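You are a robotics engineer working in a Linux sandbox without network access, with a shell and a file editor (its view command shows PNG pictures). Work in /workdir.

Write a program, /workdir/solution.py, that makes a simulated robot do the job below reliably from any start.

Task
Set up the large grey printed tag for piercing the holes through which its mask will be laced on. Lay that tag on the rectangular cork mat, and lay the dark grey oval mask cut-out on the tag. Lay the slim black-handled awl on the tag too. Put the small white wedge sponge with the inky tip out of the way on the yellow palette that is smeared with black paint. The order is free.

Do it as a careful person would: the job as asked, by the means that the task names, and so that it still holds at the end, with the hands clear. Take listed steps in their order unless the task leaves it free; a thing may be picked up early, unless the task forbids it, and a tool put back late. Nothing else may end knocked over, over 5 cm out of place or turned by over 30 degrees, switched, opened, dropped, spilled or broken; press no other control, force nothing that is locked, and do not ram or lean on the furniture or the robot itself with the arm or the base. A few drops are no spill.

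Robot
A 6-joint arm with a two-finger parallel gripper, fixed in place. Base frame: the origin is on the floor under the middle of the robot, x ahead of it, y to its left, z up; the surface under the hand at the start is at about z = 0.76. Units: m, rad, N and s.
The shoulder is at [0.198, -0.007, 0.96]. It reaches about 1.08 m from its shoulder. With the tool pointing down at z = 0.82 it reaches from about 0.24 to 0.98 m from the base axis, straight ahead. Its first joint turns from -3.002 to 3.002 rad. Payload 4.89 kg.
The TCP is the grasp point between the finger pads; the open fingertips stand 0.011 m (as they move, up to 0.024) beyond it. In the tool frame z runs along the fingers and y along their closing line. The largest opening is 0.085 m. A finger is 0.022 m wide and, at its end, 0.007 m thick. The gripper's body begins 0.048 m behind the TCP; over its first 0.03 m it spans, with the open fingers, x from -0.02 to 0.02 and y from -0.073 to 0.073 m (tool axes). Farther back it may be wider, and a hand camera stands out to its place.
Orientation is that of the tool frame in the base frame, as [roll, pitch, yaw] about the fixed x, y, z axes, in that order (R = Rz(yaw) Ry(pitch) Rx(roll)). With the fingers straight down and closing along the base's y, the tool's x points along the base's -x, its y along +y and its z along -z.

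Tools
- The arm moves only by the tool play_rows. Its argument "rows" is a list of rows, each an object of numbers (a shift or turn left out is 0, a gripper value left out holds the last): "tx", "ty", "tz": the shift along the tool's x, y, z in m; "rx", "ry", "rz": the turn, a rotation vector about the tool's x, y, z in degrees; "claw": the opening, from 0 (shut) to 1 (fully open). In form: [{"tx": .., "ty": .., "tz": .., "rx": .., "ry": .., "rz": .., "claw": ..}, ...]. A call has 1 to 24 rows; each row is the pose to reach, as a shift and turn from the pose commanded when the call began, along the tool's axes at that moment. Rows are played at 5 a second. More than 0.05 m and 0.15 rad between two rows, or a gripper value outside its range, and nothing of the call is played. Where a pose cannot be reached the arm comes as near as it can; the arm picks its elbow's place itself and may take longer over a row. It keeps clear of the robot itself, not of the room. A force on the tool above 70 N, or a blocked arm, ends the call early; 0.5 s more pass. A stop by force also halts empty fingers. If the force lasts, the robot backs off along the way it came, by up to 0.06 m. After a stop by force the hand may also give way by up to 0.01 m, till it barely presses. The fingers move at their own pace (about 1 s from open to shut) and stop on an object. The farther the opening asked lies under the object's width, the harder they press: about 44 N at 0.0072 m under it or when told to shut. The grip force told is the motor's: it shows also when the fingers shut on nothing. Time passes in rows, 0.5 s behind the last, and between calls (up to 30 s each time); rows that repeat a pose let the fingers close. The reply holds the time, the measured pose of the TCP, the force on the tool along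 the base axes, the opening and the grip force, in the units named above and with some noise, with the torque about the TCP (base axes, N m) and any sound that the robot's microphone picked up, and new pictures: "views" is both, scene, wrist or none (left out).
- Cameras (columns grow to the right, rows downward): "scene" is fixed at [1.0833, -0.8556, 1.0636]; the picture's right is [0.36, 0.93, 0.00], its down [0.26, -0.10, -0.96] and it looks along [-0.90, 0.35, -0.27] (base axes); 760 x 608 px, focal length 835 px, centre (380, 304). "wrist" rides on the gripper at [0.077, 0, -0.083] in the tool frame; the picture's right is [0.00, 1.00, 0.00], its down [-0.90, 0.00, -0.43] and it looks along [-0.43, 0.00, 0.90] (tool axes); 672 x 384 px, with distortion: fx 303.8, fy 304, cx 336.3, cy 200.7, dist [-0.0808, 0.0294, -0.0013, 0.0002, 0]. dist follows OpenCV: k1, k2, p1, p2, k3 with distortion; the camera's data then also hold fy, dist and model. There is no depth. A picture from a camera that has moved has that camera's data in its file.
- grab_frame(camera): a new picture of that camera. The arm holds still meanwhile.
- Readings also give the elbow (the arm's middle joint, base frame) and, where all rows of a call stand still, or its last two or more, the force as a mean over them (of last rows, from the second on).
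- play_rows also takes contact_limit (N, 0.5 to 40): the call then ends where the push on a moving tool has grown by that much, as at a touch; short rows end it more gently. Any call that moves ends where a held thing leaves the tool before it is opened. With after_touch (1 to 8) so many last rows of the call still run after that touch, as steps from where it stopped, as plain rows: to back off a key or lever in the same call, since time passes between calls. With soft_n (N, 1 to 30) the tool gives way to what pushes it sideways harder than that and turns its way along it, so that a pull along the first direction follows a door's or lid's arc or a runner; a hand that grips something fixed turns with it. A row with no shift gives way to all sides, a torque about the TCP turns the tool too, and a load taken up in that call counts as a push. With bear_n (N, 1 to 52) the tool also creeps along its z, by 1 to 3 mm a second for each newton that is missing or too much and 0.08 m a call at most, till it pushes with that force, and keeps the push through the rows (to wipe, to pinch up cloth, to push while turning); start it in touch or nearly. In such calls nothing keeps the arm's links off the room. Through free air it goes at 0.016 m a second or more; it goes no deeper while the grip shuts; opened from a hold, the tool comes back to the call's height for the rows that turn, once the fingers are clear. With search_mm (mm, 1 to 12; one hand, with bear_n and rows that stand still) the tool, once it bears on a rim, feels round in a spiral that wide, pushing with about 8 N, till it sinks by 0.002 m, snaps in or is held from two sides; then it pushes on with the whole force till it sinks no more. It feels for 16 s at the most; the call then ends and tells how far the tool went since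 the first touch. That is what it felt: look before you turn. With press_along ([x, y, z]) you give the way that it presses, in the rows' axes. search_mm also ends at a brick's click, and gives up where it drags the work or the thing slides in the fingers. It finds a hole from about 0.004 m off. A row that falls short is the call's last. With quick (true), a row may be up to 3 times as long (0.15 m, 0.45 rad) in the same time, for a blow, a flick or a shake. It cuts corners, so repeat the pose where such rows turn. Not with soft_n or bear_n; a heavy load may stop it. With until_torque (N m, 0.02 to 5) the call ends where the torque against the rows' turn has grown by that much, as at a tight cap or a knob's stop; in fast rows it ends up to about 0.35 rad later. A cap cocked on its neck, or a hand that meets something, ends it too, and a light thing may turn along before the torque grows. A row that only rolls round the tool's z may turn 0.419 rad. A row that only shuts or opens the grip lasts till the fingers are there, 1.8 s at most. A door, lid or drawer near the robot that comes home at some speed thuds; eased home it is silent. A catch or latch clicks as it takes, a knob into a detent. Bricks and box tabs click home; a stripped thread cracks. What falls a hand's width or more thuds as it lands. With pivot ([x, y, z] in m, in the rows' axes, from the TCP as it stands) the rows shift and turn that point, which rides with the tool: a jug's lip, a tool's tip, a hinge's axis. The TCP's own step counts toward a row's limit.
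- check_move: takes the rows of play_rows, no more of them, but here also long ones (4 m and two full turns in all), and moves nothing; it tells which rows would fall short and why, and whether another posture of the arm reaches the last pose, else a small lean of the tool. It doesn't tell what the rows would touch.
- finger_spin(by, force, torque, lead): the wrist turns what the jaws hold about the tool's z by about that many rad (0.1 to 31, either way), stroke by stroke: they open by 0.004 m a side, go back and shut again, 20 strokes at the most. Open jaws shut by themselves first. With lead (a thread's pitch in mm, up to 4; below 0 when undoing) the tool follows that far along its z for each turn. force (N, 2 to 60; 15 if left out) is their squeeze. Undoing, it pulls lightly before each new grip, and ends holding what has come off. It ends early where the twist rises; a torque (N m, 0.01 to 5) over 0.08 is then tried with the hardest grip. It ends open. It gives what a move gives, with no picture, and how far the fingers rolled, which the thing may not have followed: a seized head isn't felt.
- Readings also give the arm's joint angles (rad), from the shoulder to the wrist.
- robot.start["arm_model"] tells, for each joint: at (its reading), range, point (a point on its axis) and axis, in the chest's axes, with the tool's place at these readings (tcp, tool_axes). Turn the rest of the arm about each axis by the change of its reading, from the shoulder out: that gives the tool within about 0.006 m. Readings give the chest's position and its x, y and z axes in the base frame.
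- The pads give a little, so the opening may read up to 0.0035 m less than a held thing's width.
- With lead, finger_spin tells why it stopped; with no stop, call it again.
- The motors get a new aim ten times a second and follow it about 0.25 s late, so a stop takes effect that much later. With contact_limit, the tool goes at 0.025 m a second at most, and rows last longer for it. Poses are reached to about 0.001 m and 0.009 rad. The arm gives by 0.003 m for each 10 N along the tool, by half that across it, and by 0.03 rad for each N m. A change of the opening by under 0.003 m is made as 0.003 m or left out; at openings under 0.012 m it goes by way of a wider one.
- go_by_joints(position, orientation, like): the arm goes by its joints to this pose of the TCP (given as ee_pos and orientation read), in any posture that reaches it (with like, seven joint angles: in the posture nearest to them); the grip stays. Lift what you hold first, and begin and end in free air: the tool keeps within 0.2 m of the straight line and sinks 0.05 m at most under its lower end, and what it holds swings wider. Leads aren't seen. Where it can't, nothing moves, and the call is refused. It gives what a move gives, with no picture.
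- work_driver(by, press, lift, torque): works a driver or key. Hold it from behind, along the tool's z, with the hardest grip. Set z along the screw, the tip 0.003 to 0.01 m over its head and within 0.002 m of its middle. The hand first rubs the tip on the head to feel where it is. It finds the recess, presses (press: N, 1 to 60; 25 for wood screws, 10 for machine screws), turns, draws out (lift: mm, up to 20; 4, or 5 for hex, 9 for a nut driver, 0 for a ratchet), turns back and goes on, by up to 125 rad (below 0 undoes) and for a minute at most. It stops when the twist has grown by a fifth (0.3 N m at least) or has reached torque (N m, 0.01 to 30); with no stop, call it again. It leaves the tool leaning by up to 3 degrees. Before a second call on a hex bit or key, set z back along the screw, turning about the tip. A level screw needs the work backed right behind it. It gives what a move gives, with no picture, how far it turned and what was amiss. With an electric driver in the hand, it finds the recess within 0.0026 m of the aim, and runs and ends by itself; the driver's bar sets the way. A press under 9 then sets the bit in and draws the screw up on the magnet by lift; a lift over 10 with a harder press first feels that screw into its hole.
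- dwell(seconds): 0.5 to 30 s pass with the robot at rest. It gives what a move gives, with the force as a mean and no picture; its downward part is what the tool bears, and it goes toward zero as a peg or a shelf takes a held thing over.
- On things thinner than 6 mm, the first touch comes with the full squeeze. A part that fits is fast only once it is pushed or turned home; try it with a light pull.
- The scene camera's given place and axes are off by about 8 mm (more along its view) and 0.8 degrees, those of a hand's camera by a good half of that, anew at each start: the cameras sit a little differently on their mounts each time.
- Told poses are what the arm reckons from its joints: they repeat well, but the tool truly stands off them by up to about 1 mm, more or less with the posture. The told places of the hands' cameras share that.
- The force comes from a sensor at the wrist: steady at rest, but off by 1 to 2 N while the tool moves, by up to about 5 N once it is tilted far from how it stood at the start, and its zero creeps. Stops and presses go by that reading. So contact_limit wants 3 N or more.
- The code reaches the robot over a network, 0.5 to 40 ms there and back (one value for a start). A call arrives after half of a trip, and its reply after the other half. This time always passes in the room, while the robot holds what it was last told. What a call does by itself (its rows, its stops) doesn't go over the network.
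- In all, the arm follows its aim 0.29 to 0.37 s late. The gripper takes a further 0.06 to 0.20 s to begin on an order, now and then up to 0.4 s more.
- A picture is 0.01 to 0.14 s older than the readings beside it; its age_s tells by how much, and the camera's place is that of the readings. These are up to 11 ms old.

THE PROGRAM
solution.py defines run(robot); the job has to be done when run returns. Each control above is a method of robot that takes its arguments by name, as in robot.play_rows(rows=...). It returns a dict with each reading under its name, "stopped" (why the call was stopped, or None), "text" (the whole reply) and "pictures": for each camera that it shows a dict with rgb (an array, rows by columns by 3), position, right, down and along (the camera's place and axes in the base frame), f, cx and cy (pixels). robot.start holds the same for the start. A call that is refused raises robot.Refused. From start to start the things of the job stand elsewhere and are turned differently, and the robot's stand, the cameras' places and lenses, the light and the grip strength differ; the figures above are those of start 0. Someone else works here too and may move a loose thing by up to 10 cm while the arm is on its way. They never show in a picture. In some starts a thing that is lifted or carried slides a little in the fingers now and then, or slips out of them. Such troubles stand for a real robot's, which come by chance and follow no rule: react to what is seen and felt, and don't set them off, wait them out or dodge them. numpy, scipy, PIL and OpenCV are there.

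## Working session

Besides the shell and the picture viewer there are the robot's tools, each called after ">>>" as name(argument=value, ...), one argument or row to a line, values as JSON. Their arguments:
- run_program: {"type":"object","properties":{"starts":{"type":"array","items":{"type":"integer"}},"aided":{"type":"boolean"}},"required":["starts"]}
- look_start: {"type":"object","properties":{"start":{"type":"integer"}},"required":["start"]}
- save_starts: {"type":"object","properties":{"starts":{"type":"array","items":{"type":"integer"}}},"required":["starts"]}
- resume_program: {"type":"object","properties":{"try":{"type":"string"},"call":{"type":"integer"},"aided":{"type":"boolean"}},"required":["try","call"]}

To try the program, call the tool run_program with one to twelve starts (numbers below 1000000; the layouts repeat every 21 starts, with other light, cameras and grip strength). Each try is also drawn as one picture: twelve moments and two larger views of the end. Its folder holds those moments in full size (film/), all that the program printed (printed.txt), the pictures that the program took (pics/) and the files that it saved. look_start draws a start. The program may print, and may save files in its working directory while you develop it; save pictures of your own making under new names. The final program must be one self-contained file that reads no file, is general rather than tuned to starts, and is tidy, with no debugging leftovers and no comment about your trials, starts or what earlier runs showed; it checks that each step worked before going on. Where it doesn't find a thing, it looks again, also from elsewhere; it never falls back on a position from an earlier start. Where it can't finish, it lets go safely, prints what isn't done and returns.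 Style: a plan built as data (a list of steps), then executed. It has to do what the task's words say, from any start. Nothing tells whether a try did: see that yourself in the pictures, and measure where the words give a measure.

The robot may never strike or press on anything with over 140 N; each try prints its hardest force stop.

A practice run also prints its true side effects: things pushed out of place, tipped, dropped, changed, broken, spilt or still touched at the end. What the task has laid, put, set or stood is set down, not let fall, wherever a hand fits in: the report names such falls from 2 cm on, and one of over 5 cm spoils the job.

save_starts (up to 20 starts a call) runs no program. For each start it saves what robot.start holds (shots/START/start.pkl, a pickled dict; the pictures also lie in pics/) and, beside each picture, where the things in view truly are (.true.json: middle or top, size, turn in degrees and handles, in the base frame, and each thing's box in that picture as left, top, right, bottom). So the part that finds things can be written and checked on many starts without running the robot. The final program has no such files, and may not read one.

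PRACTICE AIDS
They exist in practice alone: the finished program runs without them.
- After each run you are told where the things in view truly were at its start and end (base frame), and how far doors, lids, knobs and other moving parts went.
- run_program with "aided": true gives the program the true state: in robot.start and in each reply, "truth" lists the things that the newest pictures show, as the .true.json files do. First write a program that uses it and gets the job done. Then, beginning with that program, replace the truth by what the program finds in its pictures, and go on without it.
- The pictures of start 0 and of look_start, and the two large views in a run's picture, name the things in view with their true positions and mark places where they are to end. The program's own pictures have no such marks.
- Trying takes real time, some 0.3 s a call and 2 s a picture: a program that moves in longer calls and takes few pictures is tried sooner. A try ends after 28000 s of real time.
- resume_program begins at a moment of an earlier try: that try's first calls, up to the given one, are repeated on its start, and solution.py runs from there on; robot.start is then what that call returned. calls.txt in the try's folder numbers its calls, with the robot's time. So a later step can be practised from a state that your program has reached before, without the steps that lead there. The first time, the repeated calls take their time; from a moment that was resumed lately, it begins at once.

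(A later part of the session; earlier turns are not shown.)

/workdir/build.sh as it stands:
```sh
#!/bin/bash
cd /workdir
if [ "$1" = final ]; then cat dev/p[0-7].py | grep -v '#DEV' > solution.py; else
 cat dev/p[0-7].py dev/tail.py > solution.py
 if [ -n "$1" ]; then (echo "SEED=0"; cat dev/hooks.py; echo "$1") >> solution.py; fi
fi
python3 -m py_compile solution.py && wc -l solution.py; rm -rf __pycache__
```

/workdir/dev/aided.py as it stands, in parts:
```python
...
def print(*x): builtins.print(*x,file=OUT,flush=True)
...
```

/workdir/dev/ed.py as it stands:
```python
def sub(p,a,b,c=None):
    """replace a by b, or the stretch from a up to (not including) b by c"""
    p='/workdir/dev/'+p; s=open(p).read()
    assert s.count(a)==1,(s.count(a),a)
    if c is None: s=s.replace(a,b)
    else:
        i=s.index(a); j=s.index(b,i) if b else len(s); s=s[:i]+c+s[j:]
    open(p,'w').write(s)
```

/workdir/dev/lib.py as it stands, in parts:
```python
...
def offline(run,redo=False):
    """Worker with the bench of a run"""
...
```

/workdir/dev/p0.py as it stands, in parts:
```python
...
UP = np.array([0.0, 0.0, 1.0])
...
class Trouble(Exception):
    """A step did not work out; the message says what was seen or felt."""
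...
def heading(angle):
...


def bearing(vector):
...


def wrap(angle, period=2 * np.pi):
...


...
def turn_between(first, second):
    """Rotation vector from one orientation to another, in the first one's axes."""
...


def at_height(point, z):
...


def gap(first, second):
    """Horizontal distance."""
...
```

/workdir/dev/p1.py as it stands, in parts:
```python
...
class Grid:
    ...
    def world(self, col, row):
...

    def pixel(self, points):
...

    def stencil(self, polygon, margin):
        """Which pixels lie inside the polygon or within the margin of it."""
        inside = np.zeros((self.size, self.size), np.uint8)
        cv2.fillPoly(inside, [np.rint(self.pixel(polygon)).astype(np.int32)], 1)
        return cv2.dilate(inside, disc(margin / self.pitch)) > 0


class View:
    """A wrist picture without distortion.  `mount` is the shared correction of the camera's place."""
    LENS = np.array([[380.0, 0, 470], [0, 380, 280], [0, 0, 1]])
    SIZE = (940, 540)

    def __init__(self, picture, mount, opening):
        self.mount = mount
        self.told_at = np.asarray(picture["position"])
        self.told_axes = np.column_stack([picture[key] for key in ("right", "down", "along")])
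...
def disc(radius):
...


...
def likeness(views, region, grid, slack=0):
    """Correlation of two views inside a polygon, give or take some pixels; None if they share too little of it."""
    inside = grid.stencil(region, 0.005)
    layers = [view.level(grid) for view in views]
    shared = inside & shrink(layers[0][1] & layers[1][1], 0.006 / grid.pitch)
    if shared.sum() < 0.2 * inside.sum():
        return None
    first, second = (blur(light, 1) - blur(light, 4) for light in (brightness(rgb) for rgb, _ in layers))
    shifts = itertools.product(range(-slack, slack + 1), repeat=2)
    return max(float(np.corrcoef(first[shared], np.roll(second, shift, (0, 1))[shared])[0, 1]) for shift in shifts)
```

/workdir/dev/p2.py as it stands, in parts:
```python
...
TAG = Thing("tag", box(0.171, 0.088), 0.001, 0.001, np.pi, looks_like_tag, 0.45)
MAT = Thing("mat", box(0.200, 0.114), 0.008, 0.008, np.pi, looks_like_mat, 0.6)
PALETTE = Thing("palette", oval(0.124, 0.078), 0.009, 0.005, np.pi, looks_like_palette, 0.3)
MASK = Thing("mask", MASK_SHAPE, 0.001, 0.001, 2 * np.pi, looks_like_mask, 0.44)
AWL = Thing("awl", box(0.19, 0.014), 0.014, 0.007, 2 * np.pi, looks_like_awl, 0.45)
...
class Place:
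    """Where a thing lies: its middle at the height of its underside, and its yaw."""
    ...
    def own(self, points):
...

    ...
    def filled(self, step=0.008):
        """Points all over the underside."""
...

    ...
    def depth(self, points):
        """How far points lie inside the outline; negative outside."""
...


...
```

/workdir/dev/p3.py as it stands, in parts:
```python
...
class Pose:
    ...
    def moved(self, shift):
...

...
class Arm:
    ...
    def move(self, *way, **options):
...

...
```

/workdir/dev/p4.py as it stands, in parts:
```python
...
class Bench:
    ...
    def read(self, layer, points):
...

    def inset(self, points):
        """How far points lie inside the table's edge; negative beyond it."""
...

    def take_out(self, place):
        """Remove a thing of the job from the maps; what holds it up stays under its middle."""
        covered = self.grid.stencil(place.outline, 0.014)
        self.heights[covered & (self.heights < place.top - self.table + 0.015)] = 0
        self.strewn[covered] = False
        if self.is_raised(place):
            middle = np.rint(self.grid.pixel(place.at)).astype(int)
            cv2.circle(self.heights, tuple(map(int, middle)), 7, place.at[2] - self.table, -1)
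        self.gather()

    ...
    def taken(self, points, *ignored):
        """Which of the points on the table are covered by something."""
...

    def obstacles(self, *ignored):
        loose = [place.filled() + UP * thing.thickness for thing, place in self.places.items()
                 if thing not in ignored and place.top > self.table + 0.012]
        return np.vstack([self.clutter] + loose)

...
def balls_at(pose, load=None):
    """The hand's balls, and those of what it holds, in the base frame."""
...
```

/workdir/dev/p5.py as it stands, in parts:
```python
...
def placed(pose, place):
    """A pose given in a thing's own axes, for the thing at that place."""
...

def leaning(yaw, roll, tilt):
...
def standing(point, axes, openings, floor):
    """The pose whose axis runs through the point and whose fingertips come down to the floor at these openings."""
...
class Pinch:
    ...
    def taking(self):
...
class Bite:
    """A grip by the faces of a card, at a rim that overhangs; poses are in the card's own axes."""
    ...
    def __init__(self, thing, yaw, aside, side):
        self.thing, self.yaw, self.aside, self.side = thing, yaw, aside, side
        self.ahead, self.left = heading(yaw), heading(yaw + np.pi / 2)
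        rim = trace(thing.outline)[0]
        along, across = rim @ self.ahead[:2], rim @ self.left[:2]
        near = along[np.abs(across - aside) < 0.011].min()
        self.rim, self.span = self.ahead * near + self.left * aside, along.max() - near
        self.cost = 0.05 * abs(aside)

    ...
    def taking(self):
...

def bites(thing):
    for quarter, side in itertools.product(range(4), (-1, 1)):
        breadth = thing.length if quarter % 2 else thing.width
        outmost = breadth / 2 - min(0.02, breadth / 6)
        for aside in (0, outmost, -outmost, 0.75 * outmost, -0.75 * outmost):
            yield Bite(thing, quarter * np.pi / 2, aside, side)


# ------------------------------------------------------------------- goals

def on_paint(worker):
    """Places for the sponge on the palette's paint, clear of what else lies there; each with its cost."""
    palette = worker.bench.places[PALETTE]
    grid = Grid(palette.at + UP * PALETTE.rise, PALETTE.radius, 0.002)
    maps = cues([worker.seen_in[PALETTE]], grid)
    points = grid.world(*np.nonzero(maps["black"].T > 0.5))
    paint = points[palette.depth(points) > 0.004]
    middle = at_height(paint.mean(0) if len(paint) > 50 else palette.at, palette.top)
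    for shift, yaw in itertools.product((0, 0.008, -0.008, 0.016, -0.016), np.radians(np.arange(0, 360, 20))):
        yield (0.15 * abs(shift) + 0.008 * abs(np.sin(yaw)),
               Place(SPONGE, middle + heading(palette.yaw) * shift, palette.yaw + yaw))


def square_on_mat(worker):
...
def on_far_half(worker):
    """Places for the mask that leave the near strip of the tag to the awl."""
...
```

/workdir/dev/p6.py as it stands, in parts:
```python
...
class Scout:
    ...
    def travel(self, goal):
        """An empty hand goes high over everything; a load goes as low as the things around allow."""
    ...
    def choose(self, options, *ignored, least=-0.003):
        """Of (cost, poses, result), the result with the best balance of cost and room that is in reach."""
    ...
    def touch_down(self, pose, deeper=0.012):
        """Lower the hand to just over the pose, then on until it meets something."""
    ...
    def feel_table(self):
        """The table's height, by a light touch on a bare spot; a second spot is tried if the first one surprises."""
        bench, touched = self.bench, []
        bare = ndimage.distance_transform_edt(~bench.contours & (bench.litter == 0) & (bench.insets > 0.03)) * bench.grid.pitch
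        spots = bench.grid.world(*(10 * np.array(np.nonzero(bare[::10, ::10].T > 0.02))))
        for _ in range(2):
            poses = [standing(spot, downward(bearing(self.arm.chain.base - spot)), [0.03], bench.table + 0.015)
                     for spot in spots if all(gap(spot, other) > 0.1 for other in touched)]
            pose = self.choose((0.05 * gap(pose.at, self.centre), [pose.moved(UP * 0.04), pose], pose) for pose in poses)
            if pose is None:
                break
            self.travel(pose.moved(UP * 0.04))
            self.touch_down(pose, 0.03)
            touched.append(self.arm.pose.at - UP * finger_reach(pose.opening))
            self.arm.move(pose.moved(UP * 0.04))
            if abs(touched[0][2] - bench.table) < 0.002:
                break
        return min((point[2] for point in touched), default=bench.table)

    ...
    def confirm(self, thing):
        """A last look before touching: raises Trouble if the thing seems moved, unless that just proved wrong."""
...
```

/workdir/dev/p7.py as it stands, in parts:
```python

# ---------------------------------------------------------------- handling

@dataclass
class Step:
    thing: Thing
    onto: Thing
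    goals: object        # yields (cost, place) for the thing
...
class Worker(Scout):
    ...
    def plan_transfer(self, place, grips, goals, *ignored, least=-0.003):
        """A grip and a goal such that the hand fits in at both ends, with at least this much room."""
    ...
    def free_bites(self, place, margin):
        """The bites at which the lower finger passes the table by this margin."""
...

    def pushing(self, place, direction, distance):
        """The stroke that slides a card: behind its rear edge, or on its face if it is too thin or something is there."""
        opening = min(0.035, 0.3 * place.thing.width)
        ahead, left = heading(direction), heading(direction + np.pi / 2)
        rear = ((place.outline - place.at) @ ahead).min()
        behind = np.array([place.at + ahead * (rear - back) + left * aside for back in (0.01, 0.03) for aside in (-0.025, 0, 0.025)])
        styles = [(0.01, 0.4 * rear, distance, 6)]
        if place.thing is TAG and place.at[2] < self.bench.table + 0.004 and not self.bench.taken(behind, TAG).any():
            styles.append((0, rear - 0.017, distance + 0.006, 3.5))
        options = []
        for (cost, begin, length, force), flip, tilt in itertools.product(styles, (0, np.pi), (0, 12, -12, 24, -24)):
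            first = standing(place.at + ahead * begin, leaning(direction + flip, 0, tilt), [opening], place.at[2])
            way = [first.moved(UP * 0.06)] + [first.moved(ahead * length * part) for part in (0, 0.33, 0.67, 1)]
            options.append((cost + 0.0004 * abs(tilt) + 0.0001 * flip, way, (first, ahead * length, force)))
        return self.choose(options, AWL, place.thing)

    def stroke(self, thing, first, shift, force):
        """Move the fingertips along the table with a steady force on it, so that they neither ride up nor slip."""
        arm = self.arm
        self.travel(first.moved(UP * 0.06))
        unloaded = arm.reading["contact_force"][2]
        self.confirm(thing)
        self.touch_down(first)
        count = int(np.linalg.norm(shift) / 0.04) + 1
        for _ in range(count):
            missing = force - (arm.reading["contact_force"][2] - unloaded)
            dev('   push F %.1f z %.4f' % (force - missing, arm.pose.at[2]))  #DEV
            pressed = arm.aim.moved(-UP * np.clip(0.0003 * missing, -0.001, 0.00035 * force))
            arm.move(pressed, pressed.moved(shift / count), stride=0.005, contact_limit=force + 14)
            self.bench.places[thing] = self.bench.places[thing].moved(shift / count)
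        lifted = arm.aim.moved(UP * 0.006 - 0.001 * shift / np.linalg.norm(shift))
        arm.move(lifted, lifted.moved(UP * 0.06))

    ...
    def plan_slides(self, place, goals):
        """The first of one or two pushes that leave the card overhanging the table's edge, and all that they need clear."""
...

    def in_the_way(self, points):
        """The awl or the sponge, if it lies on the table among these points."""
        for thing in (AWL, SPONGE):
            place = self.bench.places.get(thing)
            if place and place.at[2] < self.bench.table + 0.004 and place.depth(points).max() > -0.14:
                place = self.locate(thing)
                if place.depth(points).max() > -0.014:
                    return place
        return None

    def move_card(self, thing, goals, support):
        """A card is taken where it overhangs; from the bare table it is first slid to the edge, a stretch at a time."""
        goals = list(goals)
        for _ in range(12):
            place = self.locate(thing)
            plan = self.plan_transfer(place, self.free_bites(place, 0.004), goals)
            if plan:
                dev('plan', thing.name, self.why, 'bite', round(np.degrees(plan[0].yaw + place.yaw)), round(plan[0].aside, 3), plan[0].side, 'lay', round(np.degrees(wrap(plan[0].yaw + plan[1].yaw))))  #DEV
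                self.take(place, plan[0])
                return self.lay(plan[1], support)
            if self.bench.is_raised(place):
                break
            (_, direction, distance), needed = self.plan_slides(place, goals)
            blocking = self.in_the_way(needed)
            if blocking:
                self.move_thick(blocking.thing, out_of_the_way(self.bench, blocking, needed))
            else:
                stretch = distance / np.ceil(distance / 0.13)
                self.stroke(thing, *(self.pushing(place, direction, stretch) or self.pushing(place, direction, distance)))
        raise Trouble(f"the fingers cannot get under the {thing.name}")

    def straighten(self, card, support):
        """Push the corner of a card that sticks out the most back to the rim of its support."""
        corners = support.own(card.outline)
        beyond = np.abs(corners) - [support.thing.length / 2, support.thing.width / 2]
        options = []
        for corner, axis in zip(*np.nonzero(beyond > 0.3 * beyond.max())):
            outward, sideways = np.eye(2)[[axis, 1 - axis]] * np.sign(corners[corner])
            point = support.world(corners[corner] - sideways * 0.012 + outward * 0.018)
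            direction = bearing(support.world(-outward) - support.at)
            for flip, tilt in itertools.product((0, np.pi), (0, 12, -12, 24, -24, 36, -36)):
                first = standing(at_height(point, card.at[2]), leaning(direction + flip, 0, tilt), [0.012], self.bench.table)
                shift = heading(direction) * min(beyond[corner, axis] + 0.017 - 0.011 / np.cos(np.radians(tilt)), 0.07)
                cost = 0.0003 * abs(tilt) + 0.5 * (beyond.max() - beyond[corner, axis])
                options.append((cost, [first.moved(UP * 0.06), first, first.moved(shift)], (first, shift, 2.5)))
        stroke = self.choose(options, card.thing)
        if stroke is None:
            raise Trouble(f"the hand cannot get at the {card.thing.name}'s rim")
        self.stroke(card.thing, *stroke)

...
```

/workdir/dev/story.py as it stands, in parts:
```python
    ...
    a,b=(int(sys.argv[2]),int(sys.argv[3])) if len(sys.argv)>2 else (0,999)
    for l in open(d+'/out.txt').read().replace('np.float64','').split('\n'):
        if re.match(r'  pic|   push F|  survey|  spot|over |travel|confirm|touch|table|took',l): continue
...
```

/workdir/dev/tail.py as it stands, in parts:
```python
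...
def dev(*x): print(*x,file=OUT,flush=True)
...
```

```bash
cd /workdir/dev; cat > /tmp/e.py <<'E'
exec(open('/workdir/dev/ed.py').read())
sub('p7.py','    def pushing(self','    def stroke(','''    def pushing(self, place, direction, distance):
        """The stroke that slides a card, from behind its rim or by a drag on its face, over as bare a track as can be."""
        bench, opening = self.bench, min(0.035, 0.3 * place.thing.width)
        ahead, left = heading(direction), heading(direction + np.pi / 2)
        rear, tips = ((place.outline - place.at) @ ahead).min(), np.outer([-1, 0, 1], left) * (opening / 2 + 0.007)
        styles = []
        for share, aside in itertools.product((0.4, 0, 0.7, -0.4, -0.7), (0, 0.02, -0.02, 0.05, -0.05)):
            point = place.at + ahead * rear * share + left * aside
            if place.depth(point + tips).min() > 0.001:
                styles.append((0.01 + 0.004 * abs(share - 0.4) + 0.1 * abs(aside), point, distance, DRAG_FORCE))
        behind = place.at + ahead * (rear - 0.017)
        if place.thing is TAG and place.at[2] < bench.table + 0.004 and \\
                not any(bench.taken(behind + tips + ahead * back, TAG).any() for back in (0.007, -0.013)):
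            styles.append((0, behind, distance + 0.006, PUSH_FORCE))
        options = []
        for cost, point, length, force in styles:
            track = np.vstack([point + tips + ahead * part for part in np.linspace(0, length, 12)])
            cost += 0.05 * bench.read(bench.litter, track).mean()
            for flip, tilt in itertools.product((0, np.pi), (0, 12, -12, 24, -24)) if bench.inset(track).min() > 0 else []:
                first = standing(point, leaning(direction + flip, 0, tilt), [opening], place.at[2])
                way = [first.moved(UP * 0.06)] + [first.moved(ahead * length * part) for part in (0, 0.33, 0.67, 1)]
                options.append((cost + 0.0004 * abs(tilt) + 0.0001 * flip, way, (first, ahead * length, force)))
        return self.choose(options, AWL, place.thing)

''')
sub('p7.py','''handling

@dataclass''','''handling

PUSH_FORCE, DRAG_FORCE = 3.5, 6.0


@dataclass''')
sub('p5.py','def bites(thing):','# ------------------------------------------------------------------- goals','''def bites(thing):
    """A card is taken square to its sides; the oval mask also aslant."""
    for yaw, side in itertools.product(np.radians(np.arange(0, 360, 45 if thing is MASK else 90)), (-1, 1)):
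        breadth = np.ptp(thing.outline @ heading(yaw + np.pi / 2)[:2])
        outmost = breadth / 2 - min(0.02, breadth / 6)
        for aside in (0, outmost, -outmost, 0.75 * outmost, -0.75 * outmost):
            yield Bite(thing, yaw, aside, side)


''')
sub('p5.py',"self.cost = 0.05 * abs(aside)","self.cost = 0.05 * abs(aside) + 0.01 * abs(np.sin(2 * yaw))")
E
python3 /tmp/e.py; cat > /tmp/t7.py <<'E'
exec(open('/workdir/dev/lib.py').read())
rng=np.random.default_rng(1)
w,L,V=offline('020_start130'); b=w.bench
t0=b.places[TAG]; m0=b.places[MASK]
def tryit(thing,p,goals):
    b.places[thing]=p; t=time.time()
    try:
        (pl,d,dist),need=w.plan_slides(p,goals); st=w.pushing(p,d,dist/np.ceil(dist/0.13)); print('   ',thing.name,np.round(p.at[:2],3),round(np.degrees(wrap(p.yaw))),'F',st and st[2],'%.1fs'%(time.time()-t))
    except Trouble as e: print('   ',thing.name,np.round(p.at[:2],3),round(np.degrees(wrap(p.yaw))),'FAIL',e,'%.1fs'%(time.time()-t))
g=list(square_on_mat(w)); tryit(TAG,t0,g)
for k in range(12):
    p=Place(TAG,t0.at+heading(rng.uniform(0,6.28))*rng.uniform(0.04,0.1),t0.yaw+rng.uniform(-1,1))
    if b.read(b.heights,p.filled()).max()<0.007: tryit(TAG,p,g)
b.places[TAG]=Place(TAG,at_height(b.places[MAT].at,0.768),b.places[MAT].yaw); g=list(on_far_half(w))
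for k in range(12):
    p=Place(MASK,at_height(m0.at+heading(rng.uniform(-0.5,3.14))*rng.uniform(0.05,0.12),0.76),rng.uniform(0,6.28))
    if b.read(b.heights,p.filled()).max()<0.007: tryit(MASK,p,g)
E
python3 /tmp/t7.py 2>&1 | sed 's/np.float64//g'
```

```text
slides cost 2.0 [(133, (0.205))]
    tag [ 0.42  -0.517] 133 F 3.5 0.3s
    tag [ 0.323 -0.524] 93 FAIL there is no way to slide the tag to the table's edge 7.1s
slides cost 2.4 [(125, (0.245))]
    tag [ 0.475 -0.536] 125 F 3.5 0.3s
slides cost 2.4 [(139, (0.275))]
    tag [ 0.45  -0.574] 139 F 6.0 0.3s
slides cost 3.6 [(228, 0.06), (138, (0.26))]
    tag [ 0.504 -0.503] 138 F 6.0 0.3s
slides cost 2.6 [(111, 0.12), (201, (0.06))]
    tag [ 0.378 -0.441] 111 F 3.5 1.5s
slides cost 1.8 [(122, (0.165))]
    tag [ 0.374 -0.503] 122 F 3.5 0.3s
    tag [ 0.436 -0.464] 162 FAIL there is no way to slide the tag to the table's edge 5.2s
    tag [ 0.407 -0.449] -171 FAIL there is no way to slide the tag to the table's edge 5.7s
slides cost 3.0 [(138, (0.275))]
    tag [ 0.501 -0.538] 138 F 6.0 0.3s
    tag [ 0.411 -0.468] -173 FAIL there is no way to slide the tag to the table's edge 5.6s
slides cost 7.0 [(148, 0.12), (418, (0.165))]
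    tag [ 0.373 -0.522] 148 F 3.5 1.8s
    tag [ 0.432 -0.593] -179 FAIL there is no way to slide the tag to the table's edge 3.8s
slides cost 12.1 [(392, 0.12), (482, (0.29))]
    mask [ 0.42  -0.597] -58 F 6.0 2.6s
    mask [ 0.444 -0.582] -89 FAIL there is no way to slide the mask to the table's edge 4.8s
slides cost 3.8 [(379, 0.06), (469, (0.315))]
    mask [ 0.381 -0.621] -71 F 6.0 1.1s
    mask [ 0.328 -0.611] 170 FAIL there is no way to slide the mask to the table's edge 5.5s
    mask [ 0.47  -0.641] -128 FAIL there is no way to slide the mask to the table's edge 2.4s
    mask [ 0.369 -0.573] 101 FAIL there is no way to slide the mask to the table's edge 4.7s
slides cost 5.0 [(560, 0.03), (470, (0.38))]
    mask [ 0.517 -0.639] -70 F 6.0 0.4s
    mask [ 0.366 -0.657] 174 FAIL there is no way to slide the mask to the table's edge 4.7s
```

```bash
cd /workdir/dev; cp -r /workdir/dev /tmp/dev_before_twist; cat > /tmp/e.py <<'E'
exec(open('/workdir/dev/ed.py').read())
sub('p1.py','    def stencil(self','class View:','''    def stencil(self, *polygons, margin=0.0):
        """Which pixels lie inside one of the polygons or within the margin of it."""
        inside = np.zeros((self.size, self.size), np.uint8)
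        for polygon in polygons:
            cv2.fillPoly(inside, [np.rint(self.pixel(polygon)).astype(np.int32)], 1)
        return cv2.dilate(inside, disc(margin / self.pitch)) > 0

    def points(self, chosen, every=1):
        """The places of the chosen pixels, in every so many rows and columns."""
        return self.world(*(every * np.array(np.nonzero(chosen[::every, ::every].T))))


''')
sub('p1.py','grid.stencil(region, 0.005)','grid.stencil(region, margin=0.005)')
sub('p4.py','self.grid.stencil(place.outline, 0.014)','self.grid.stencil(place.outline, margin=0.014)')
sub('p5.py','grid.world(*np.nonzero(maps["black"].T > 0.5))','grid.points(maps["black"] > 0.5)')
sub('p6.py','bench.grid.world(*(10 * np.array(np.nonzero(bare[::10, ::10].T > 0.02))))','bench.grid.points(bare > 0.02, 10)')
sub('p4.py','    def obstacles(self','''    def hazards(self, place):
        """What it costs to slide a card from this place over each pixel: litter a little, what stands up much."""
        others = [self.places[thing].outline for thing in (MAT, PALETTE, TAG) if thing in self.places and thing is not place.thing]
        bumps = (self.heights > 0.007) | self.grid.stencil(*others)
        return (0.01 * self.litter + 0.05 * bumps) * ~self.grid.stencil(place.outline, margin=0.002)

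    def brinks(self, place):
        """Places where a card overhangs the edge yet stays put: straight along its axes, or anywhere with a twist."""
        keep = min(0.018, 0.13 * place.thing.length)
        lengths = np.arange(0.005, 0.5, 0.005)
        for direction in place.yaw + np.arange(4) * np.pi / 2:
            insets = self.inset(place.at + np.outer(lengths, heading(direction)))
            for length, inset in zip(lengths[:(insets < keep).argmax()], insets):
                if inset < keep + 0.018:
                    yield 5 * length, place.moved(heading(direction) * length), 0.012 if inset > keep + 0.005 else 0.006
        points = self.grid.points(np.abs(self.insets - keep - 0.003) < self.grid.pitch / 2)
        points = points[np.unique(np.rint(np.hypot(*(points - self.grid.world(0, 0))[:, :2].T * [[1], [0]]) / 0.02), return_index=True)[1]]
        for point, twist in itertools.product(points, np.radians(np.arange(-80, 81, 20))):
            if gap(point, place.at) < 0.5:
                yield 1 + 5 * gap(point, place.at) + abs(twist), Place(place.thing, at_height(point, place.at[2]), place.yaw + twist), 0.006

    def obstacles(self''')
sub('p4.py','''        points = points[np.unique(np.rint(np.hypot(*(points - self.grid.world(0, 0))[:, :2].T * [[1], [0]]) / 0.02), return_index=True)[1]]
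''','''        points = points[np.unique(np.rint(points / 0.03), axis=0, return_index=True)[1]]
''')
sub('p5.py','# ------------------------------------------------------------------- goals','''def slide(place, end, bow):
    """A card's places on its way to the end, bowed to one side; in stretches of 13 cm at the most."""
    line, twist = end.at - place.at, end.yaw - place.yaw
    count = int(max(np.linalg.norm(line) + abs(bow), 0.13 * abs(twist)) / 0.13) + 1
    aside = heading(bearing(line) + np.pi / 2) * bow
    way = [Place(place.thing, place.at + line * part + aside * np.sin(np.pi * part), place.yaw + twist * part)
           for part in np.linspace(0, 1, 3 * count + 1)]
    return [way[first:first + 4] for first in range(0, 3 * count, 3)]


# ------------------------------------------------------------------- goals''')
sub('p7.py','    def pushing(self','    def in_the_way(','''    def pushing(self, stretch):
        """The poses and the force that slide a card: from behind its rim, or by a drag on its face, on a bare track."""
        bench, place = self.bench, stretch[0]
        direction = bearing(place.own(stretch[-1].at))
        ahead, left, opening = heading(direction), heading(direction + np.pi / 2), min(0.035, 0.3 * place.thing.width)
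        rear, tips = (place.thing.outline @ ahead[:2]).min(), np.outer([-1, 0, 1], left) * (opening / 2 + 0.007)
        styles = []
        for share, aside in itertools.product((0.4, 0, 0.7, -0.4, -0.7), (0, 0.02, -0.02, 0.05, -0.05)):
            point = ahead * rear * share + left * aside
            if place.depth(place.world(point + tips)).min() > 0.001:
                styles.append((0.01 + 0.004 * abs(share - 0.4) + 0.1 * abs(aside), [point] * 4, DRAG_FORCE))
        square = abs(np.sin(2 * direction)) + abs(stretch[-1].yaw - place.yaw) < 0.001
        behind = place.world(np.vstack([ahead * (rear - back) + tips for back in (0.01, 0.03)]))
        if place.thing is TAG and square and place.at[2] < bench.table + 0.004 and not bench.taken(behind, TAG).any():
            styles.append((0, np.outer(rear - np.linspace(0.017, 0.011, 4), ahead), PUSH_FORCE))
        options = []
        for cost, points, force in styles:
            track = np.vstack([there.world(point + tips) for there, point in zip(stretch, points)])
            cost += 0.05 * bench.read(bench.litter, track).mean()
            for flip, tilt in itertools.product((0, np.pi), (0, 12, -12, 24, -24)) if bench.inset(track).min() > 0 else []:
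                axes = leaning(direction + flip, 0, tilt)
                way = [placed(standing(point, axes, [opening], 0), there) for there, point in zip(stretch, points)]
                options.append((cost + 0.0004 * abs(tilt) + 0.0001 * flip, [way[0].moved(UP * 0.06)] + way, (way, force)))
        return self.choose(options, AWL, place.thing)

    def stroke(self, thing, way, force):
        """Move the fingertips along the table with a steady force on it, so that they neither ride up nor slip."""
        arm = self.arm
        self.travel(way[0].moved(UP * 0.06))
        unloaded = arm.reading["contact_force"][2]
        self.confirm(thing)
        self.touch_down(way[0])
        for last, pose in zip(way, way[1:]):
            missing = force - (arm.reading["contact_force"][2] - unloaded)
            dev('   push F %.1f z %.4f' % (force - missing, arm.pose.at[2]))  #DEV
            pressed = arm.aim.moved(-UP * np.clip(0.0003 * missing, -0.001, 0.00035 * force))
            arm.move(pressed, pose.moved(UP * (pressed.at[2] - pose.at[2])), stride=0.005, swing=0.04, contact_limit=force + 14)
            card, twist = self.bench.places[thing], turn_between(last.axes, pose.axes) @ last.axes[2]
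            self.bench.places[thing] = Place(thing, card.at + pose.at - last.at, card.yaw + twist)
        lifted = arm.aim.moved(UP * 0.006 + 0.001 * heading(bearing(way[0].at - way[-1].at)))
        arm.move(lifted, lifted.moved(UP * 0.06))

    def plan_slide(self, place, goals):
        """The cheapest slide to where the card can be taken: its first stroke, and the points that it needs clear."""
        bench, hazards = self.bench, self.bench.hazards(place)
        best, least_cost = None, np.inf
        for effort, end, margin in sorted(bench.brinks(place), key=lambda brink: brink[0]):
            if effort >= least_cost:
                break
            slides = []
            for bow in (0, 0.04, -0.04, 0.08, -0.08):
                stretches = slide(place, end, bow)
                way = sum(stretches, [])
                if bench.inset([there.at for there in way]).min() > min(bench.inset([place.at, end.at])) - 0.002:
                    swept = bench.grid.stencil(*(np.vstack([a.outline, b.outline]) for a, b in zip(way, way[1:])))
                    slides.append((effort + 25 * abs(bow) + hazards[swept].sum(), stretches, swept))
            slides = sorted((option for option in slides if option[0] < least_cost), key=lambda option: option[0])
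            grips = self.free_bites(end, margin) if slides else []
            roomy = self.plan_transfer(end, grips, goals, AWL, least=0.006)
            plan = roomy or self.plan_transfer(end, grips, goals, AWL)
            for cost, stretches, swept in slides if plan else []:
                cost += 0 if roomy else 0.5
                if cost < least_cost and all(map(self.pushing, stretches)):
                    hand = np.vstack([balls_at(placed(pose, end))[:, :3] for pose in plan[0].taking()])
                    needed = np.vstack([bench.grid.points(swept, 2), hand[hand[:, 2] < bench.table + 0.035]])
                    best, least_cost = (self.pushing(stretches[0]), needed), cost
                    why = 'slide cost %.1f effort %.1f to %s twist %.0f stretches %d F %.1f' % (cost, effort, np.round(end.at[:2], 3), np.degrees(end.yaw - place.yaw), len(stretches), best[0][1])  #DEV
        if best is None:
            raise Trouble(f"there is no way to slide the {place.thing.name} to the table's edge")
        dev(why)  #DEV
        return best

''')
sub('p7.py','''            (_, direction, distance), needed = self.plan_slides(place, goals)''','''            stroke, needed = self.plan_slide(place, goals)''')
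sub('p7.py','''                stretch = distance / np.ceil(distance / 0.13)
                self.stroke(thing, *(self.pushing(place, direction, stretch) or self.pushing(place, direction, distance)))
''','''                self.stroke(thing, *stroke)
''')
sub('p7.py','''                options.append((cost, [first.moved(UP * 0.06), first, first.moved(shift)], (first, shift, 2.5)))
''','''                way = [first.moved(shift * part) for part in (0, 0.5, 1)]
                options.append((cost, [first.moved(UP * 0.06)] + way, (way, 2.5)))
''')
sub('p1.py','''        """Which pixels lie inside one of the polygons or within the margin of it."""''','''        """Which pixels lie inside the convex hull of one of the polygons, or within the margin of it."""''')
sub('p1.py','''cv2.fillPoly(inside, [np.rint(self.pixel(polygon)).astype(np.int32)], 1)
        return cv2.dilate''','''cv2.fillConvexPoly(inside, cv2.convexHull(np.rint(self.pixel(polygon)).astype(np.int32)), 1)
        return cv2.dilate''')
E
python3 /tmp/e.py; python3 - <<'E'
s=open('/tmp/t7.py').read()
s=s.replace("(pl,d,dist),need=w.plan_slides(p,goals); st=w.pushing(p,d,dist/np.ceil(dist/0.13));","st,need=w.plan_slide(p,goals);").replace("'F',st and st[2],","")
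open('/tmp/t7.py','w').write(s)
E
python3 /tmp/t7.py 2>&1 | sed 's/np.float64//g'
```

```text
slide cost 1.0 effort 1.0 to [ 0.279 -0.369] twist 0 stretches 2 F 3.5
    tag [ 0.42  -0.517] 133 0.2s
slide cost 2.3 effort 2.3 to [ 0.287 -0.346] twist 20 stretches 2 F 6.0
    tag [ 0.323 -0.524] 93 4.1s
slide cost 1.2 effort 1.2 to [ 0.336 -0.335] twist 0 stretches 2 F 3.5
    tag [ 0.475 -0.536] 125 0.2s
slide cost 1.4 effort 1.4 to [ 0.242 -0.395] twist 0 stretches 3 F 6.0
    tag [ 0.45  -0.574] 139 0.2s
slide cost 1.4 effort 1.2 to [ 0.322 -0.338] twist 0 stretches 2 F 6.0
    tag [ 0.504 -0.503] 138 0.2s
slide cost 1.6 effort 1.6 to [ 0.291 -0.344] twist 0 stretches 1 F 6.0
    tag [ 0.378 -0.441] 111 0.8s
slide cost 0.8 effort 0.8 to [ 0.285 -0.364] twist 0 stretches 2 F 3.5
    tag [ 0.374 -0.503] 122 0.2s
slide cost 2.9 effort 2.8 to [ 0.227 -0.392] twist -40 stretches 2 F 6.0
    tag [ 0.436 -0.464] 162 4.5s
slide cost 3.0 effort 2.9 to [ 0.257 -0.368] twist -60 stretches 2 F 6.0
    tag [ 0.407 -0.449] -171 7.3s
slide cost 1.4 effort 1.4 to [ 0.296 -0.354] twist 0 stretches 3 F 6.0
    tag [ 0.501 -0.538] 138 0.2s
slide cost 3.1 effort 3.0 to [ 0.227 -0.392] twist -60 stretches 2 F 6.0
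    tag [ 0.411 -0.468] -173 6.9s
slide cost 2.0 effort 2.0 to [ 0.317 -0.328] twist 0 stretches 2 F 6.0
    tag [ 0.373 -0.522] 148 0.7s
slide cost 3.7 effort 3.1 to [ 0.317 -0.328] twist -40 stretches 3 F 6.0
    tag [ 0.432 -0.593] -179 5.7s
slide cost 2.6 effort 2.6 to [ 0.377 -0.284] twist 0 stretches 3 F 6.0
    mask [ 0.42  -0.597] -58 1.9s
slide cost 2.8 effort 2.8 to [ 0.325 -0.314] twist 20 stretches 3 F 6.0
    mask [ 0.444 -0.582] -89 2.5s
slide cost 3.4 effort 3.3 to [ 0.325 -0.314] twist 40 stretches 3 F 6.0
    mask [ 0.381 -0.621] -71 8.0s
slide cost 3.7 effort 3.5 to [ 0.325 -0.314] twist -60 stretches 3 F 6.0
    mask [ 0.328 -0.611] 170 12.2s
slide cost 3.2 effort 3.2 to [ 0.347 -0.302] twist 20 stretches 3 F 6.0
    mask [ 0.47  -0.641] -128 1.9s
slide cost 3.0 effort 2.8 to [ 0.377 -0.284] twist 20 stretches 3 F 6.0
    mask [ 0.369 -0.573] 101 5.8s
slide cost 2.9 effort 2.9 to [ 0.325 -0.314] twist 0 stretches 3 F 6.0
    mask [ 0.517 -0.639] -70 0.6s
slide cost 8.9 effort 3.8 to [ 0.325 -0.314] twist -60 stretches 3 F 6.0
    mask [ 0.366 -0.657] 174 11.9s
```

```bash
cd /workdir; ./build.sh "SHOVE=1.0; DROP={'mask':(0.05,0.6)}"
```

```text
1634 solution.py
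```

>>> run_program(
  starts=[134,135,136,137],
  aided=true,
)

```text
start 134: the program ran to its end; ended at 118 s after 47 calls; force stops 0; side effects: none; picture: runs/025_start134/film.png
truly, at the start (base frame, m): printed tag middle [0.491, -0.517, 0.761], turned -137.0 degrees; cork piercing mat top [0.736, -0.615, 0.768], turned -135.0 degrees; mask cut-out middle [0.495, -0.665, 0.804], turned -135.0 degrees; awl middle [0.257, -0.443, 0.767], turned 60.0 degrees; wedge sponge middle [0.301, -0.588, 0.767]; paint palette middle [0.371, -0.761, 0.765], turned -135.0 degrees; ink roller middle [0.112, -0.647, 0.77], turned -135.0 degrees; rubber roller middle [0.144, -0.679, 0.777], turned to -0.0 degrees (shut 0.0, open 360.0); computer mouse middle [0.177, -0.76, 0.773], turned -135.0 degrees; coffee mug middle [0.293, -0.712, 0.81], turned -127.0 degrees; marker pen middle [0.041, -0.903, 0.769], turned 35.0 degrees; plastic cup middle [0.253, -0.821, 0.797], turned -135.0 degrees; plastic spatula middle [0.309, -0.765, 0.764], turned -135.0 degrees; marker pen cap middle [0.07, -0.943, 0.769], turned 35.0 degrees; cup of creamer middle [0.17, -0.933, 0.788], turned -135.0 degrees
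truly, at the end (base frame, m): printed tag middle [0.472, -0.493, 0.761], turned -148.0 degrees; cork piercing mat top [0.736, -0.615, 0.768], turned -135.0 degrees; mask cut-out middle [0.495, -0.665, 0.804], turned -135.0 degrees; awl middle [0.257, -0.443, 0.767], turned 60.0 degrees; wedge sponge middle [0.301, -0.588, 0.767]; paint palette middle [0.371, -0.761, 0.765], turned -135.0 degrees; leaf stencil middle [0.59, -0.366, 0.761], its own corners [[0.6, -0.233, 0.761], [0.484, -0.285, 0.761], [0.58, -0.499, 0.76], [0.697, -0.447, 0.761]], 100% lying open; short eyelash yarn middle [0.398, -0.628, 0.761]; thread spool middle [0.495, -0.665, 0.782], turned -135.0 degrees; brick stencil middle [0.668, -0.444, 0.76], its own corners [[0.668, -0.37, 0.76], [0.617, -0.391, 0.76], [0.669, -0.519, 0.76], [0.72, -0.498, 0.76]], 100% lying open; painted sheet middle [0.608, -0.284, 0.76], its own corners [[0.588, -0.165, 0.76], [0.489, -0.264, 0.76], [0.629, -0.404, 0.761], [0.728, -0.305, 0.76]], 100% lying open; cord offcut middle [0.41, -0.701, 0.761]; lid middle [0.718, -0.454, 0.818], turned 15.0 degrees; medium jar middle [0.718, -0.454, 0.79], turned 15.0 degrees; shallow paint pot middle [0.716, -0.405, 0.768], turned -135.0 degrees; punch pin middle [0.585, -0.698, 0.787], slid to -0.0 (shut 0.0, open 0.006)
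truly, parts that move: rubber roller turns from 0 (shut) to 360 (open) degrees: -0 at the start, -0 to -0 on the way, -0 at the end; punch pin slides from 0 (shut) to 6 (open) mm: -0 at the start, -0 to -0 on the way, -0 at the end; punch lever turns from 0 (shut) to 24 (open) degrees: -0 at the start, -0 to -0 on the way, -0 at the end; binder clip handle turns from 0 (shut) to 32 (open) degrees: -0 at the start, -0 to -0 on the way, -0 at the end
Nothing is done: stopped in row 2: the held thing left the tool; the commanded pose is now the measured one.

start 135: the program ran to its end; ended at 810 s after 310 calls; force stops 0; side effects: print sheet on the floor; leaf stencil on the floor; hair band on the floor; leaf stencil was pushed out of place; picture: runs/025_start135/film.png
truly, at the start (base frame, m): printed tag middle [0.526, -0.482, 0.761], turned -137.0 degrees; cork piercing mat top [0.771, -0.58, 0.768], turned -135.0 degrees; mask cut-out middle [0.53, -0.629, 0.804], turned -135.0 degrees; awl middle [0.361, -0.45, 0.767], turned 112.0 degrees; wedge sponge middle [0.336, -0.553, 0.767]; paint palette middle [0.406, -0.725, 0.765], turned -135.0 degrees; ink roller middle [0.147, -0.611, 0.77], turned -135.0 degrees; rubber roller middle [0.179, -0.643, 0.777], turned to -0.0 degrees (shut 0.0, open 360.0); coffee mug middle [0.329, -0.677, 0.81], turned -127.0 degrees; computer mouse middle [0.212, -0.725, 0.773], turned -135.0 degrees; plastic cup middle [0.289, -0.786, 0.797], turned -135.0 degrees; plastic spatula middle [0.345, -0.73, 0.764], turned -135.0 degrees; short eyelash yarn middle [0.433, -0.593, 0.761]; marker pen middle [0.077, -0.867, 0.769], turned 35.0 degrees; cord offcut middle [0.445, -0.666, 0.761]; plastic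 card middle [0.398, -0.752, 0.767], turned -135.0 degrees
truly, at the end (base frame, m): printed tag middle [0.773, -0.584, 0.769], turned -47.0 degrees; cork piercing mat top [0.771, -0.58, 0.768], turned -135.0 degrees; mask cut-out middle [0.785, -0.594, 0.77], turned -38.0 degrees; awl middle [0.761, -0.556, 0.776], turned 43.0 degrees; wedge sponge middle [0.407, -0.716, 0.775]; paint palette middle [0.406, -0.725, 0.765], turned -135.0 degrees; coffee mug middle [0.329, -0.677, 0.81], turned -127.0 degrees; plastic card middle [0.398, -0.752, 0.767], turned -135.0 degrees; cord offcut middle [0.445, -0.666, 0.761]; long eyelash yarn middle [0.444, -0.697, 0.761]; plastic spatula middle [0.345, -0.73, 0.764], turned -135.0 degrees; rinse jar middle [0.351, -0.823, 0.813], turned -135.0 degrees; plastic cup middle [0.289, -0.786, 0.797], turned -135.0 degrees; short eyelash yarn middle [0.433, -0.593, 0.761]; thread spool middle [0.528, -0.627, 0.782], turned -135.0 degrees; computer mouse middle [0.212, -0.725, 0.773], turned -135.0 degrees
truly, parts that move: rubber roller turns from 0 (shut) to 360 (open) degrees: -0 at the start, -0 to -0 on the way, -0 at the end; binder clip handle turns from 0 (shut) to 32 (open) degrees: -0 at the start, -0 to -0 on the way, -0 at the end; punch lever turns from 0 (shut) to 24 (open) degrees: -0 at the start, -0 to -0 on the way, -0 at the end

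start 136: the program ran to its end; ended at 115 s after 47 calls; force stops 0; side effects: none; picture: runs/025_start136/film.png
truly, at the start (base frame, m): printed tag middle [0.455, -0.482, 0.761], turned -137.0 degrees; cork piercing mat top [0.7, -0.58, 0.768], turned -135.0 degrees; mask cut-out middle [0.46, -0.629, 0.804], turned -135.0 degrees; awl middle [0.212, -0.438, 0.767], turned -101.0 degrees; wedge sponge middle [0.265, -0.553, 0.767]; paint palette middle [0.336, -0.725, 0.765], turned -135.0 degrees; painted sheet middle [0.573, -0.249, 0.76], its own corners [[0.552, -0.129, 0.76], [0.453, -0.228, 0.76], [0.593, -0.368, 0.761], [0.692, -0.269, 0.76]], 100% lying open; leaf stencil middle [0.555, -0.331, 0.761], its own corners [[0.565, -0.197, 0.761], [0.448, -0.25, 0.761], [0.545, -0.464, 0.76], [0.661, -0.412, 0.761]], 100% lying open; small glue bottle middle [0.674, -0.332, 0.768], turned -66.0 degrees; lid middle [0.683, -0.419, 0.818], turned 15.0 degrees; shallow paint pot middle [0.68, -0.37, 0.768], turned -135.0 degrees; brick stencil middle [0.633, -0.409, 0.76], its own corners [[0.633, -0.335, 0.76], [0.582, -0.355, 0.76], [0.633, -0.483, 0.76], [0.684, -0.463, 0.76]], 100% lying open; medium jar middle [0.683, -0.419, 0.79], turned 15.0 degrees; gel plate middle [0.771, -0.177, 0.766], turned -135.0 degrees; rubber stamp middle [0.813, -0.035, 0.799], turned -45.0 degrees; glue stick cap middle [0.884, -0.106, 0.84], turned -135.0 degrees
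truly, at the end (base frame, m): printed tag middle [0.437, -0.442, 0.761], turned -123.0 degrees; cork piercing mat top [0.7, -0.58, 0.768], turned -135.0 degrees; mask cut-out middle [0.46, -0.629, 0.804], turned -135.0 degrees; awl middle [0.212, -0.438, 0.767], turned -101.0 degrees; wedge sponge middle [0.265, -0.553, 0.767]; paint palette middle [0.336, -0.725, 0.765], turned -135.0 degrees; leaf stencil middle [0.555, -0.331, 0.761], its own corners [[0.565, -0.197, 0.761], [0.448, -0.25, 0.761], [0.545, -0.464, 0.76], [0.661, -0.412, 0.761]], 100% lying open; short eyelash yarn middle [0.362, -0.593, 0.761]; thread spool middle [0.46, -0.629, 0.782], turned -135.0 degrees; brick stencil middle [0.633, -0.409, 0.76], its own corners [[0.633, -0.335, 0.76], [0.582, -0.355, 0.76], [0.633, -0.483, 0.76], [0.684, -0.463, 0.76]], 100% lying open; painted sheet middle [0.573, -0.249, 0.76], its own corners [[0.552, -0.129, 0.76], [0.453, -0.228, 0.76], [0.593, -0.368, 0.761], [0.692, -0.269, 0.76]], 100% lying open; cord offcut middle [0.374, -0.666, 0.761]; medium jar middle [0.683, -0.419, 0.79], turned 15.0 degrees; lid middle [0.683, -0.419, 0.818], turned 15.0 degrees; punch pin middle [0.55, -0.662, 0.787], slid to -0.0 (shut 0.0, open 0.006); shallow paint pot middle [0.68, -0.37, 0.768], turned -135.0 degrees
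truly, parts that move: rubber roller turns from 0 (shut) to 360 (open) degrees: -0 at the start, -0 to -0 on the way, -0 at the end; punch pin slides from 0 (shut) to 6 (open) mm: -0 at the start, -0 to -0 on the way, -0 at the end; punch lever turns from 0 (shut) to 24 (open) degrees: -0 at the start, -0 to -0 on the way, -0 at the end; binder clip handle turns from 0 (shut) to 32 (open) degrees: -0 at the start, -0 to -0 on the way, -0 at the end
Nothing is done: stopped in row 1: the held thing left the tool; the commanded pose is now the measured one.

start 137: the program ran to its end; ended at 118 s after 47 calls; force stops 0; side effects: tag is still touched; picture: runs/025_start137/film.png
truly, at the start (base frame, m): printed tag middle [0.526, -0.552, 0.761], turned -137.0 degrees; cork piercing mat top [0.771, -0.65, 0.768], turned -135.0 degrees; mask cut-out middle [0.53, -0.7, 0.804], turned -135.0 degrees; awl middle [0.287, -0.574, 0.767], turned -116.0 degrees; wedge sponge middle [0.336, -0.623, 0.767]; paint palette middle [0.406, -0.796, 0.765], turned -135.0 degrees; painted sheet middle [0.644, -0.319, 0.76], its own corners [[0.623, -0.2, 0.76], [0.524, -0.299, 0.76], [0.664, -0.439, 0.761], [0.763, -0.34, 0.76]], 100% lying open; rubber stamp middle [0.884, -0.106, 0.799], turned -45.0 degrees; leaf stencil middle [0.626, -0.401, 0.761], its own corners [[0.636, -0.268, 0.761], [0.519, -0.32, 0.761], [0.615, -0.535, 0.76], [0.732, -0.482, 0.761]], 100% lying open; gel plate middle [0.842, -0.247, 0.766], turned -135.0 degrees; elastic offcut middle [0.713, -0.402, 0.761]; small glue bottle middle [0.745, -0.403, 0.768], turned -66.0 degrees
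truly, at the end (base frame, m): printed tag middle [0.456, -0.564, 0.761], turned -112.0 degrees; cork piercing mat top [0.771, -0.65, 0.768], turned -135.0 degrees; mask cut-out middle [0.53, -0.7, 0.804], turned -135.0 degrees; awl middle [0.287, -0.574, 0.767], turned -116.0 degrees; wedge sponge middle [0.336, -0.623, 0.767]; paint palette middle [0.406, -0.796, 0.765], turned -135.0 degrees; short eyelash yarn middle [0.433, -0.664, 0.761]; thread spool middle [0.53, -0.7, 0.782], turned -135.0 degrees; long eyelash yarn middle [0.444, -0.768, 0.761]; coffee mug middle [0.329, -0.747, 0.81], turned -127.0 degrees; leaf stencil middle [0.626, -0.401, 0.761], its own corners [[0.636, -0.268, 0.761], [0.519, -0.32, 0.761], [0.615, -0.535, 0.76], [0.732, -0.482, 0.761]], 100% lying open; plastic card middle [0.398, -0.823, 0.767], turned -135.0 degrees; plastic spatula middle [0.345, -0.801, 0.764], turned -135.0 degrees; lever punch middle [0.649, -0.762, 0.782], turned -135.0 degrees; brick stencil middle [0.704, -0.48, 0.76], its own corners [[0.704, -0.405, 0.76], [0.653, -0.426, 0.76], [0.704, -0.554, 0.76], [0.755, -0.533, 0.76]], 100% lying open; rubber roller middle [0.179, -0.714, 0.777], turned to -0.0 degrees (shut 0.0, open 360.0)
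truly, parts that move: rubber roller turns from 0 (shut) to 360 (open) degrees: -0 at the start, -0 to -0 on the way, -0 at the end; punch lever turns from 0 (shut) to 24 (open) degrees: -0 at the start, -0 to -0 on the way, -0 at the end; ink pad lid turns from 0 (shut) to 180 (open) degrees: 180 at the start, 180 to 180 on the way, 180 at the end; binder clip handle turns from 0 (shut) to 32 (open) degrees: -0 at the start, -0 to -0 on the way, -0 at the end; water spray trigger turns from 0 (shut) to 20 (open) degrees: -0 at the start, -0 to -0 on the way, -0 at the end
Nothing is done: stopped in row 3: the held thing left the tool; the commanded pose is now the measured one.
```

```bash
cd /workdir; python3 dev/story.py 025_start135 0 75; python3 dev/story.py 025_start137
```

```text
### 025_start135
TEST shove [-0.036 0.084 0. ] -39
== lay the sponge on the palette t=116.6
 c49 printed tag [ 0.46 -0.369 0.761] -162.0 0
plan sponge room 0.0140 cost 0.0060 grip cost 0.0048
 c61 wedge sponge [ 0.408 -0.715 0.799]
 c68 wedge sponge [ 0.407 -0.716 0.775]
overhang sponge -0.0218
== lay the tag on the mat t=159.1
slide cost 0.4 effort 0.4 to [ 0.437 -0.297] twist 0 stretches 1 F 3.5
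 c84 printed tag [ 0.438 -0.296 0.761] -163.0 0
plan tag room 0.0102 cost 0.0025 bite 377 0.049 -1 lay -45
 STOP call 93 stopped in row 3: the held thing left the tool
TROUBLE stopped in row 3: the held thing left the tool
 c97 printed tag [ 0.575 -0.357 0.761] -114.0 180
 c97 lid [ 0.758 -0.421 0.818] 20.0 0
 c97 medium jar [ 0.758 -0.421 0.79 ] 20.0 0
 c97 brick stencil [ 0.711 -0.425 0.76 ]
 c97 shallow paint pot [ 0.756 -0.372 0.768] -134.0 0
 c97 leaf stencil [ 0.658 -0.339 0.761]
 c101 painted sheet [ 0.672 -0.261 0.76 ]
slide cost 0.7 effort 0.7 to [ 0.443 -0.296] twist 0 stretches 2 F 6.0
 c157 printed tag [ 0.511 -0.327 0.761] -114.0 180
 c157 leaf stencil [ 0.602 -0.315 0.761]
 c157 brick stencil [ 0.667 -0.407 0.76 ]
 c157 elastic offcut [ 0.67 -0.316 0.762]
 c157 painted sheet [ 0.621 -0.239 0.76 ]
slide cost 0.4 effort 0.4 to [ 0.442 -0.297] twist 0 stretches 1 F 3.5
 c169 printed tag [ 0.441 -0.292 0.761] -110.0 180
 c169 leaf stencil [ 0.529 -0.281 0.761]
 c169 brick stencil [ 0.596 -0.372 0.76 ]
 c169 elastic offcut [ 0.597 -0.284 0.762]
 c169 painted sheet [ 0.55 -0.207 0.751]
plan tag room 0.0140 cost 0.0025 bite 250 -0.049 -1 lay -45
 c177 printed tag [ 0.777 -0.584 0.825] -50.0 138
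 c185 printed tag [ 0.773 -0.583 0.769] -47.0 180
overhang tag -0.0074
== lay the mask on the tag t=473.8
plan mask room 0.0120 cost 0.0134 bite 317 0 1 lay 29
TEST drop at 0.40
TROUBLE test: the held thing left the tool
 c203 mask cut-out [ 0.611 -0.566 0.761] -107.0 0
slide cost 2.7 effort 2.7 to [ 0.465 -0.258] twist 0 stretches 3 F 6.0
 c220 mask cut-out [ 0.566 -0.472 0.761] -108.0 0
slide cost 2.2 effort 2.2 to [ 0.465 -0.258] twist 0 stretches 2 F 6.0
 c232 mask cut-out [ 0.52 -0.376 0.761] -110.0 0
 c232 elastic offcut [ 0.583 -0.238 0.768]
 c232 leaf stencil [ 0.515 -0.231 0.755]
 c232 painted sheet [ 0.547 -0.169 0.728]
slide cost 0.8 effort 0.8 to [ 0.364 -0.321] twist 0 stretches 2 F 6.0
 c246 mask cut-out [ 0.455 -0.354 0.761] -111.0 0
slide cost 0.5 effort 0.5 to [ 0.36 -0.321] twist 0 stretches 1 F 6.0
 c260 mask cut-out [ 0.381 -0.329 0.761] -111.0 0
slide cost 0.1 effort 0.1 to [ 0.363 -0.322] twist 0 stretches 1 F 6.0
 c272 mask cut-out [ 0.364 -0.322 0.761] -112.0 0
plan mask room 0.0140 cost 0.0140 bite 608 -0.025 -1 lay -46
 c280 mask cut-out [ 0.785 -0.593 0.81 ] -45.0 42
 c287 mask cut-out [ 0.785 -0.594 0.77 ] -38.0 0
overhang mask -0.0126
== lay the awl on the tag t=726.9
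plan awl room 0.0140 cost 0.0040 grip cost 0.0000
 c298 awl [ 0.76 -0.557 0.8 ] 42.0 9
 c306 awl [ 0.761 -0.556 0.776] 43.0 9
overhang awl -0.0103
== lay the sponge on the palette t=786.3
overhang sponge -0.0228
== lay the tag on the mat t=810.4
overhang tag -0.0053
== lay the mask on the tag t=810.4
overhang mask -0.0126
== lay the awl on the tag t=810.4
overhang awl -0.0103

### 025_start137
TEST shove [-0.099 -0.017 0. ] 42
 STOP call 47 stopped in row 3: the held thing left the tool
```

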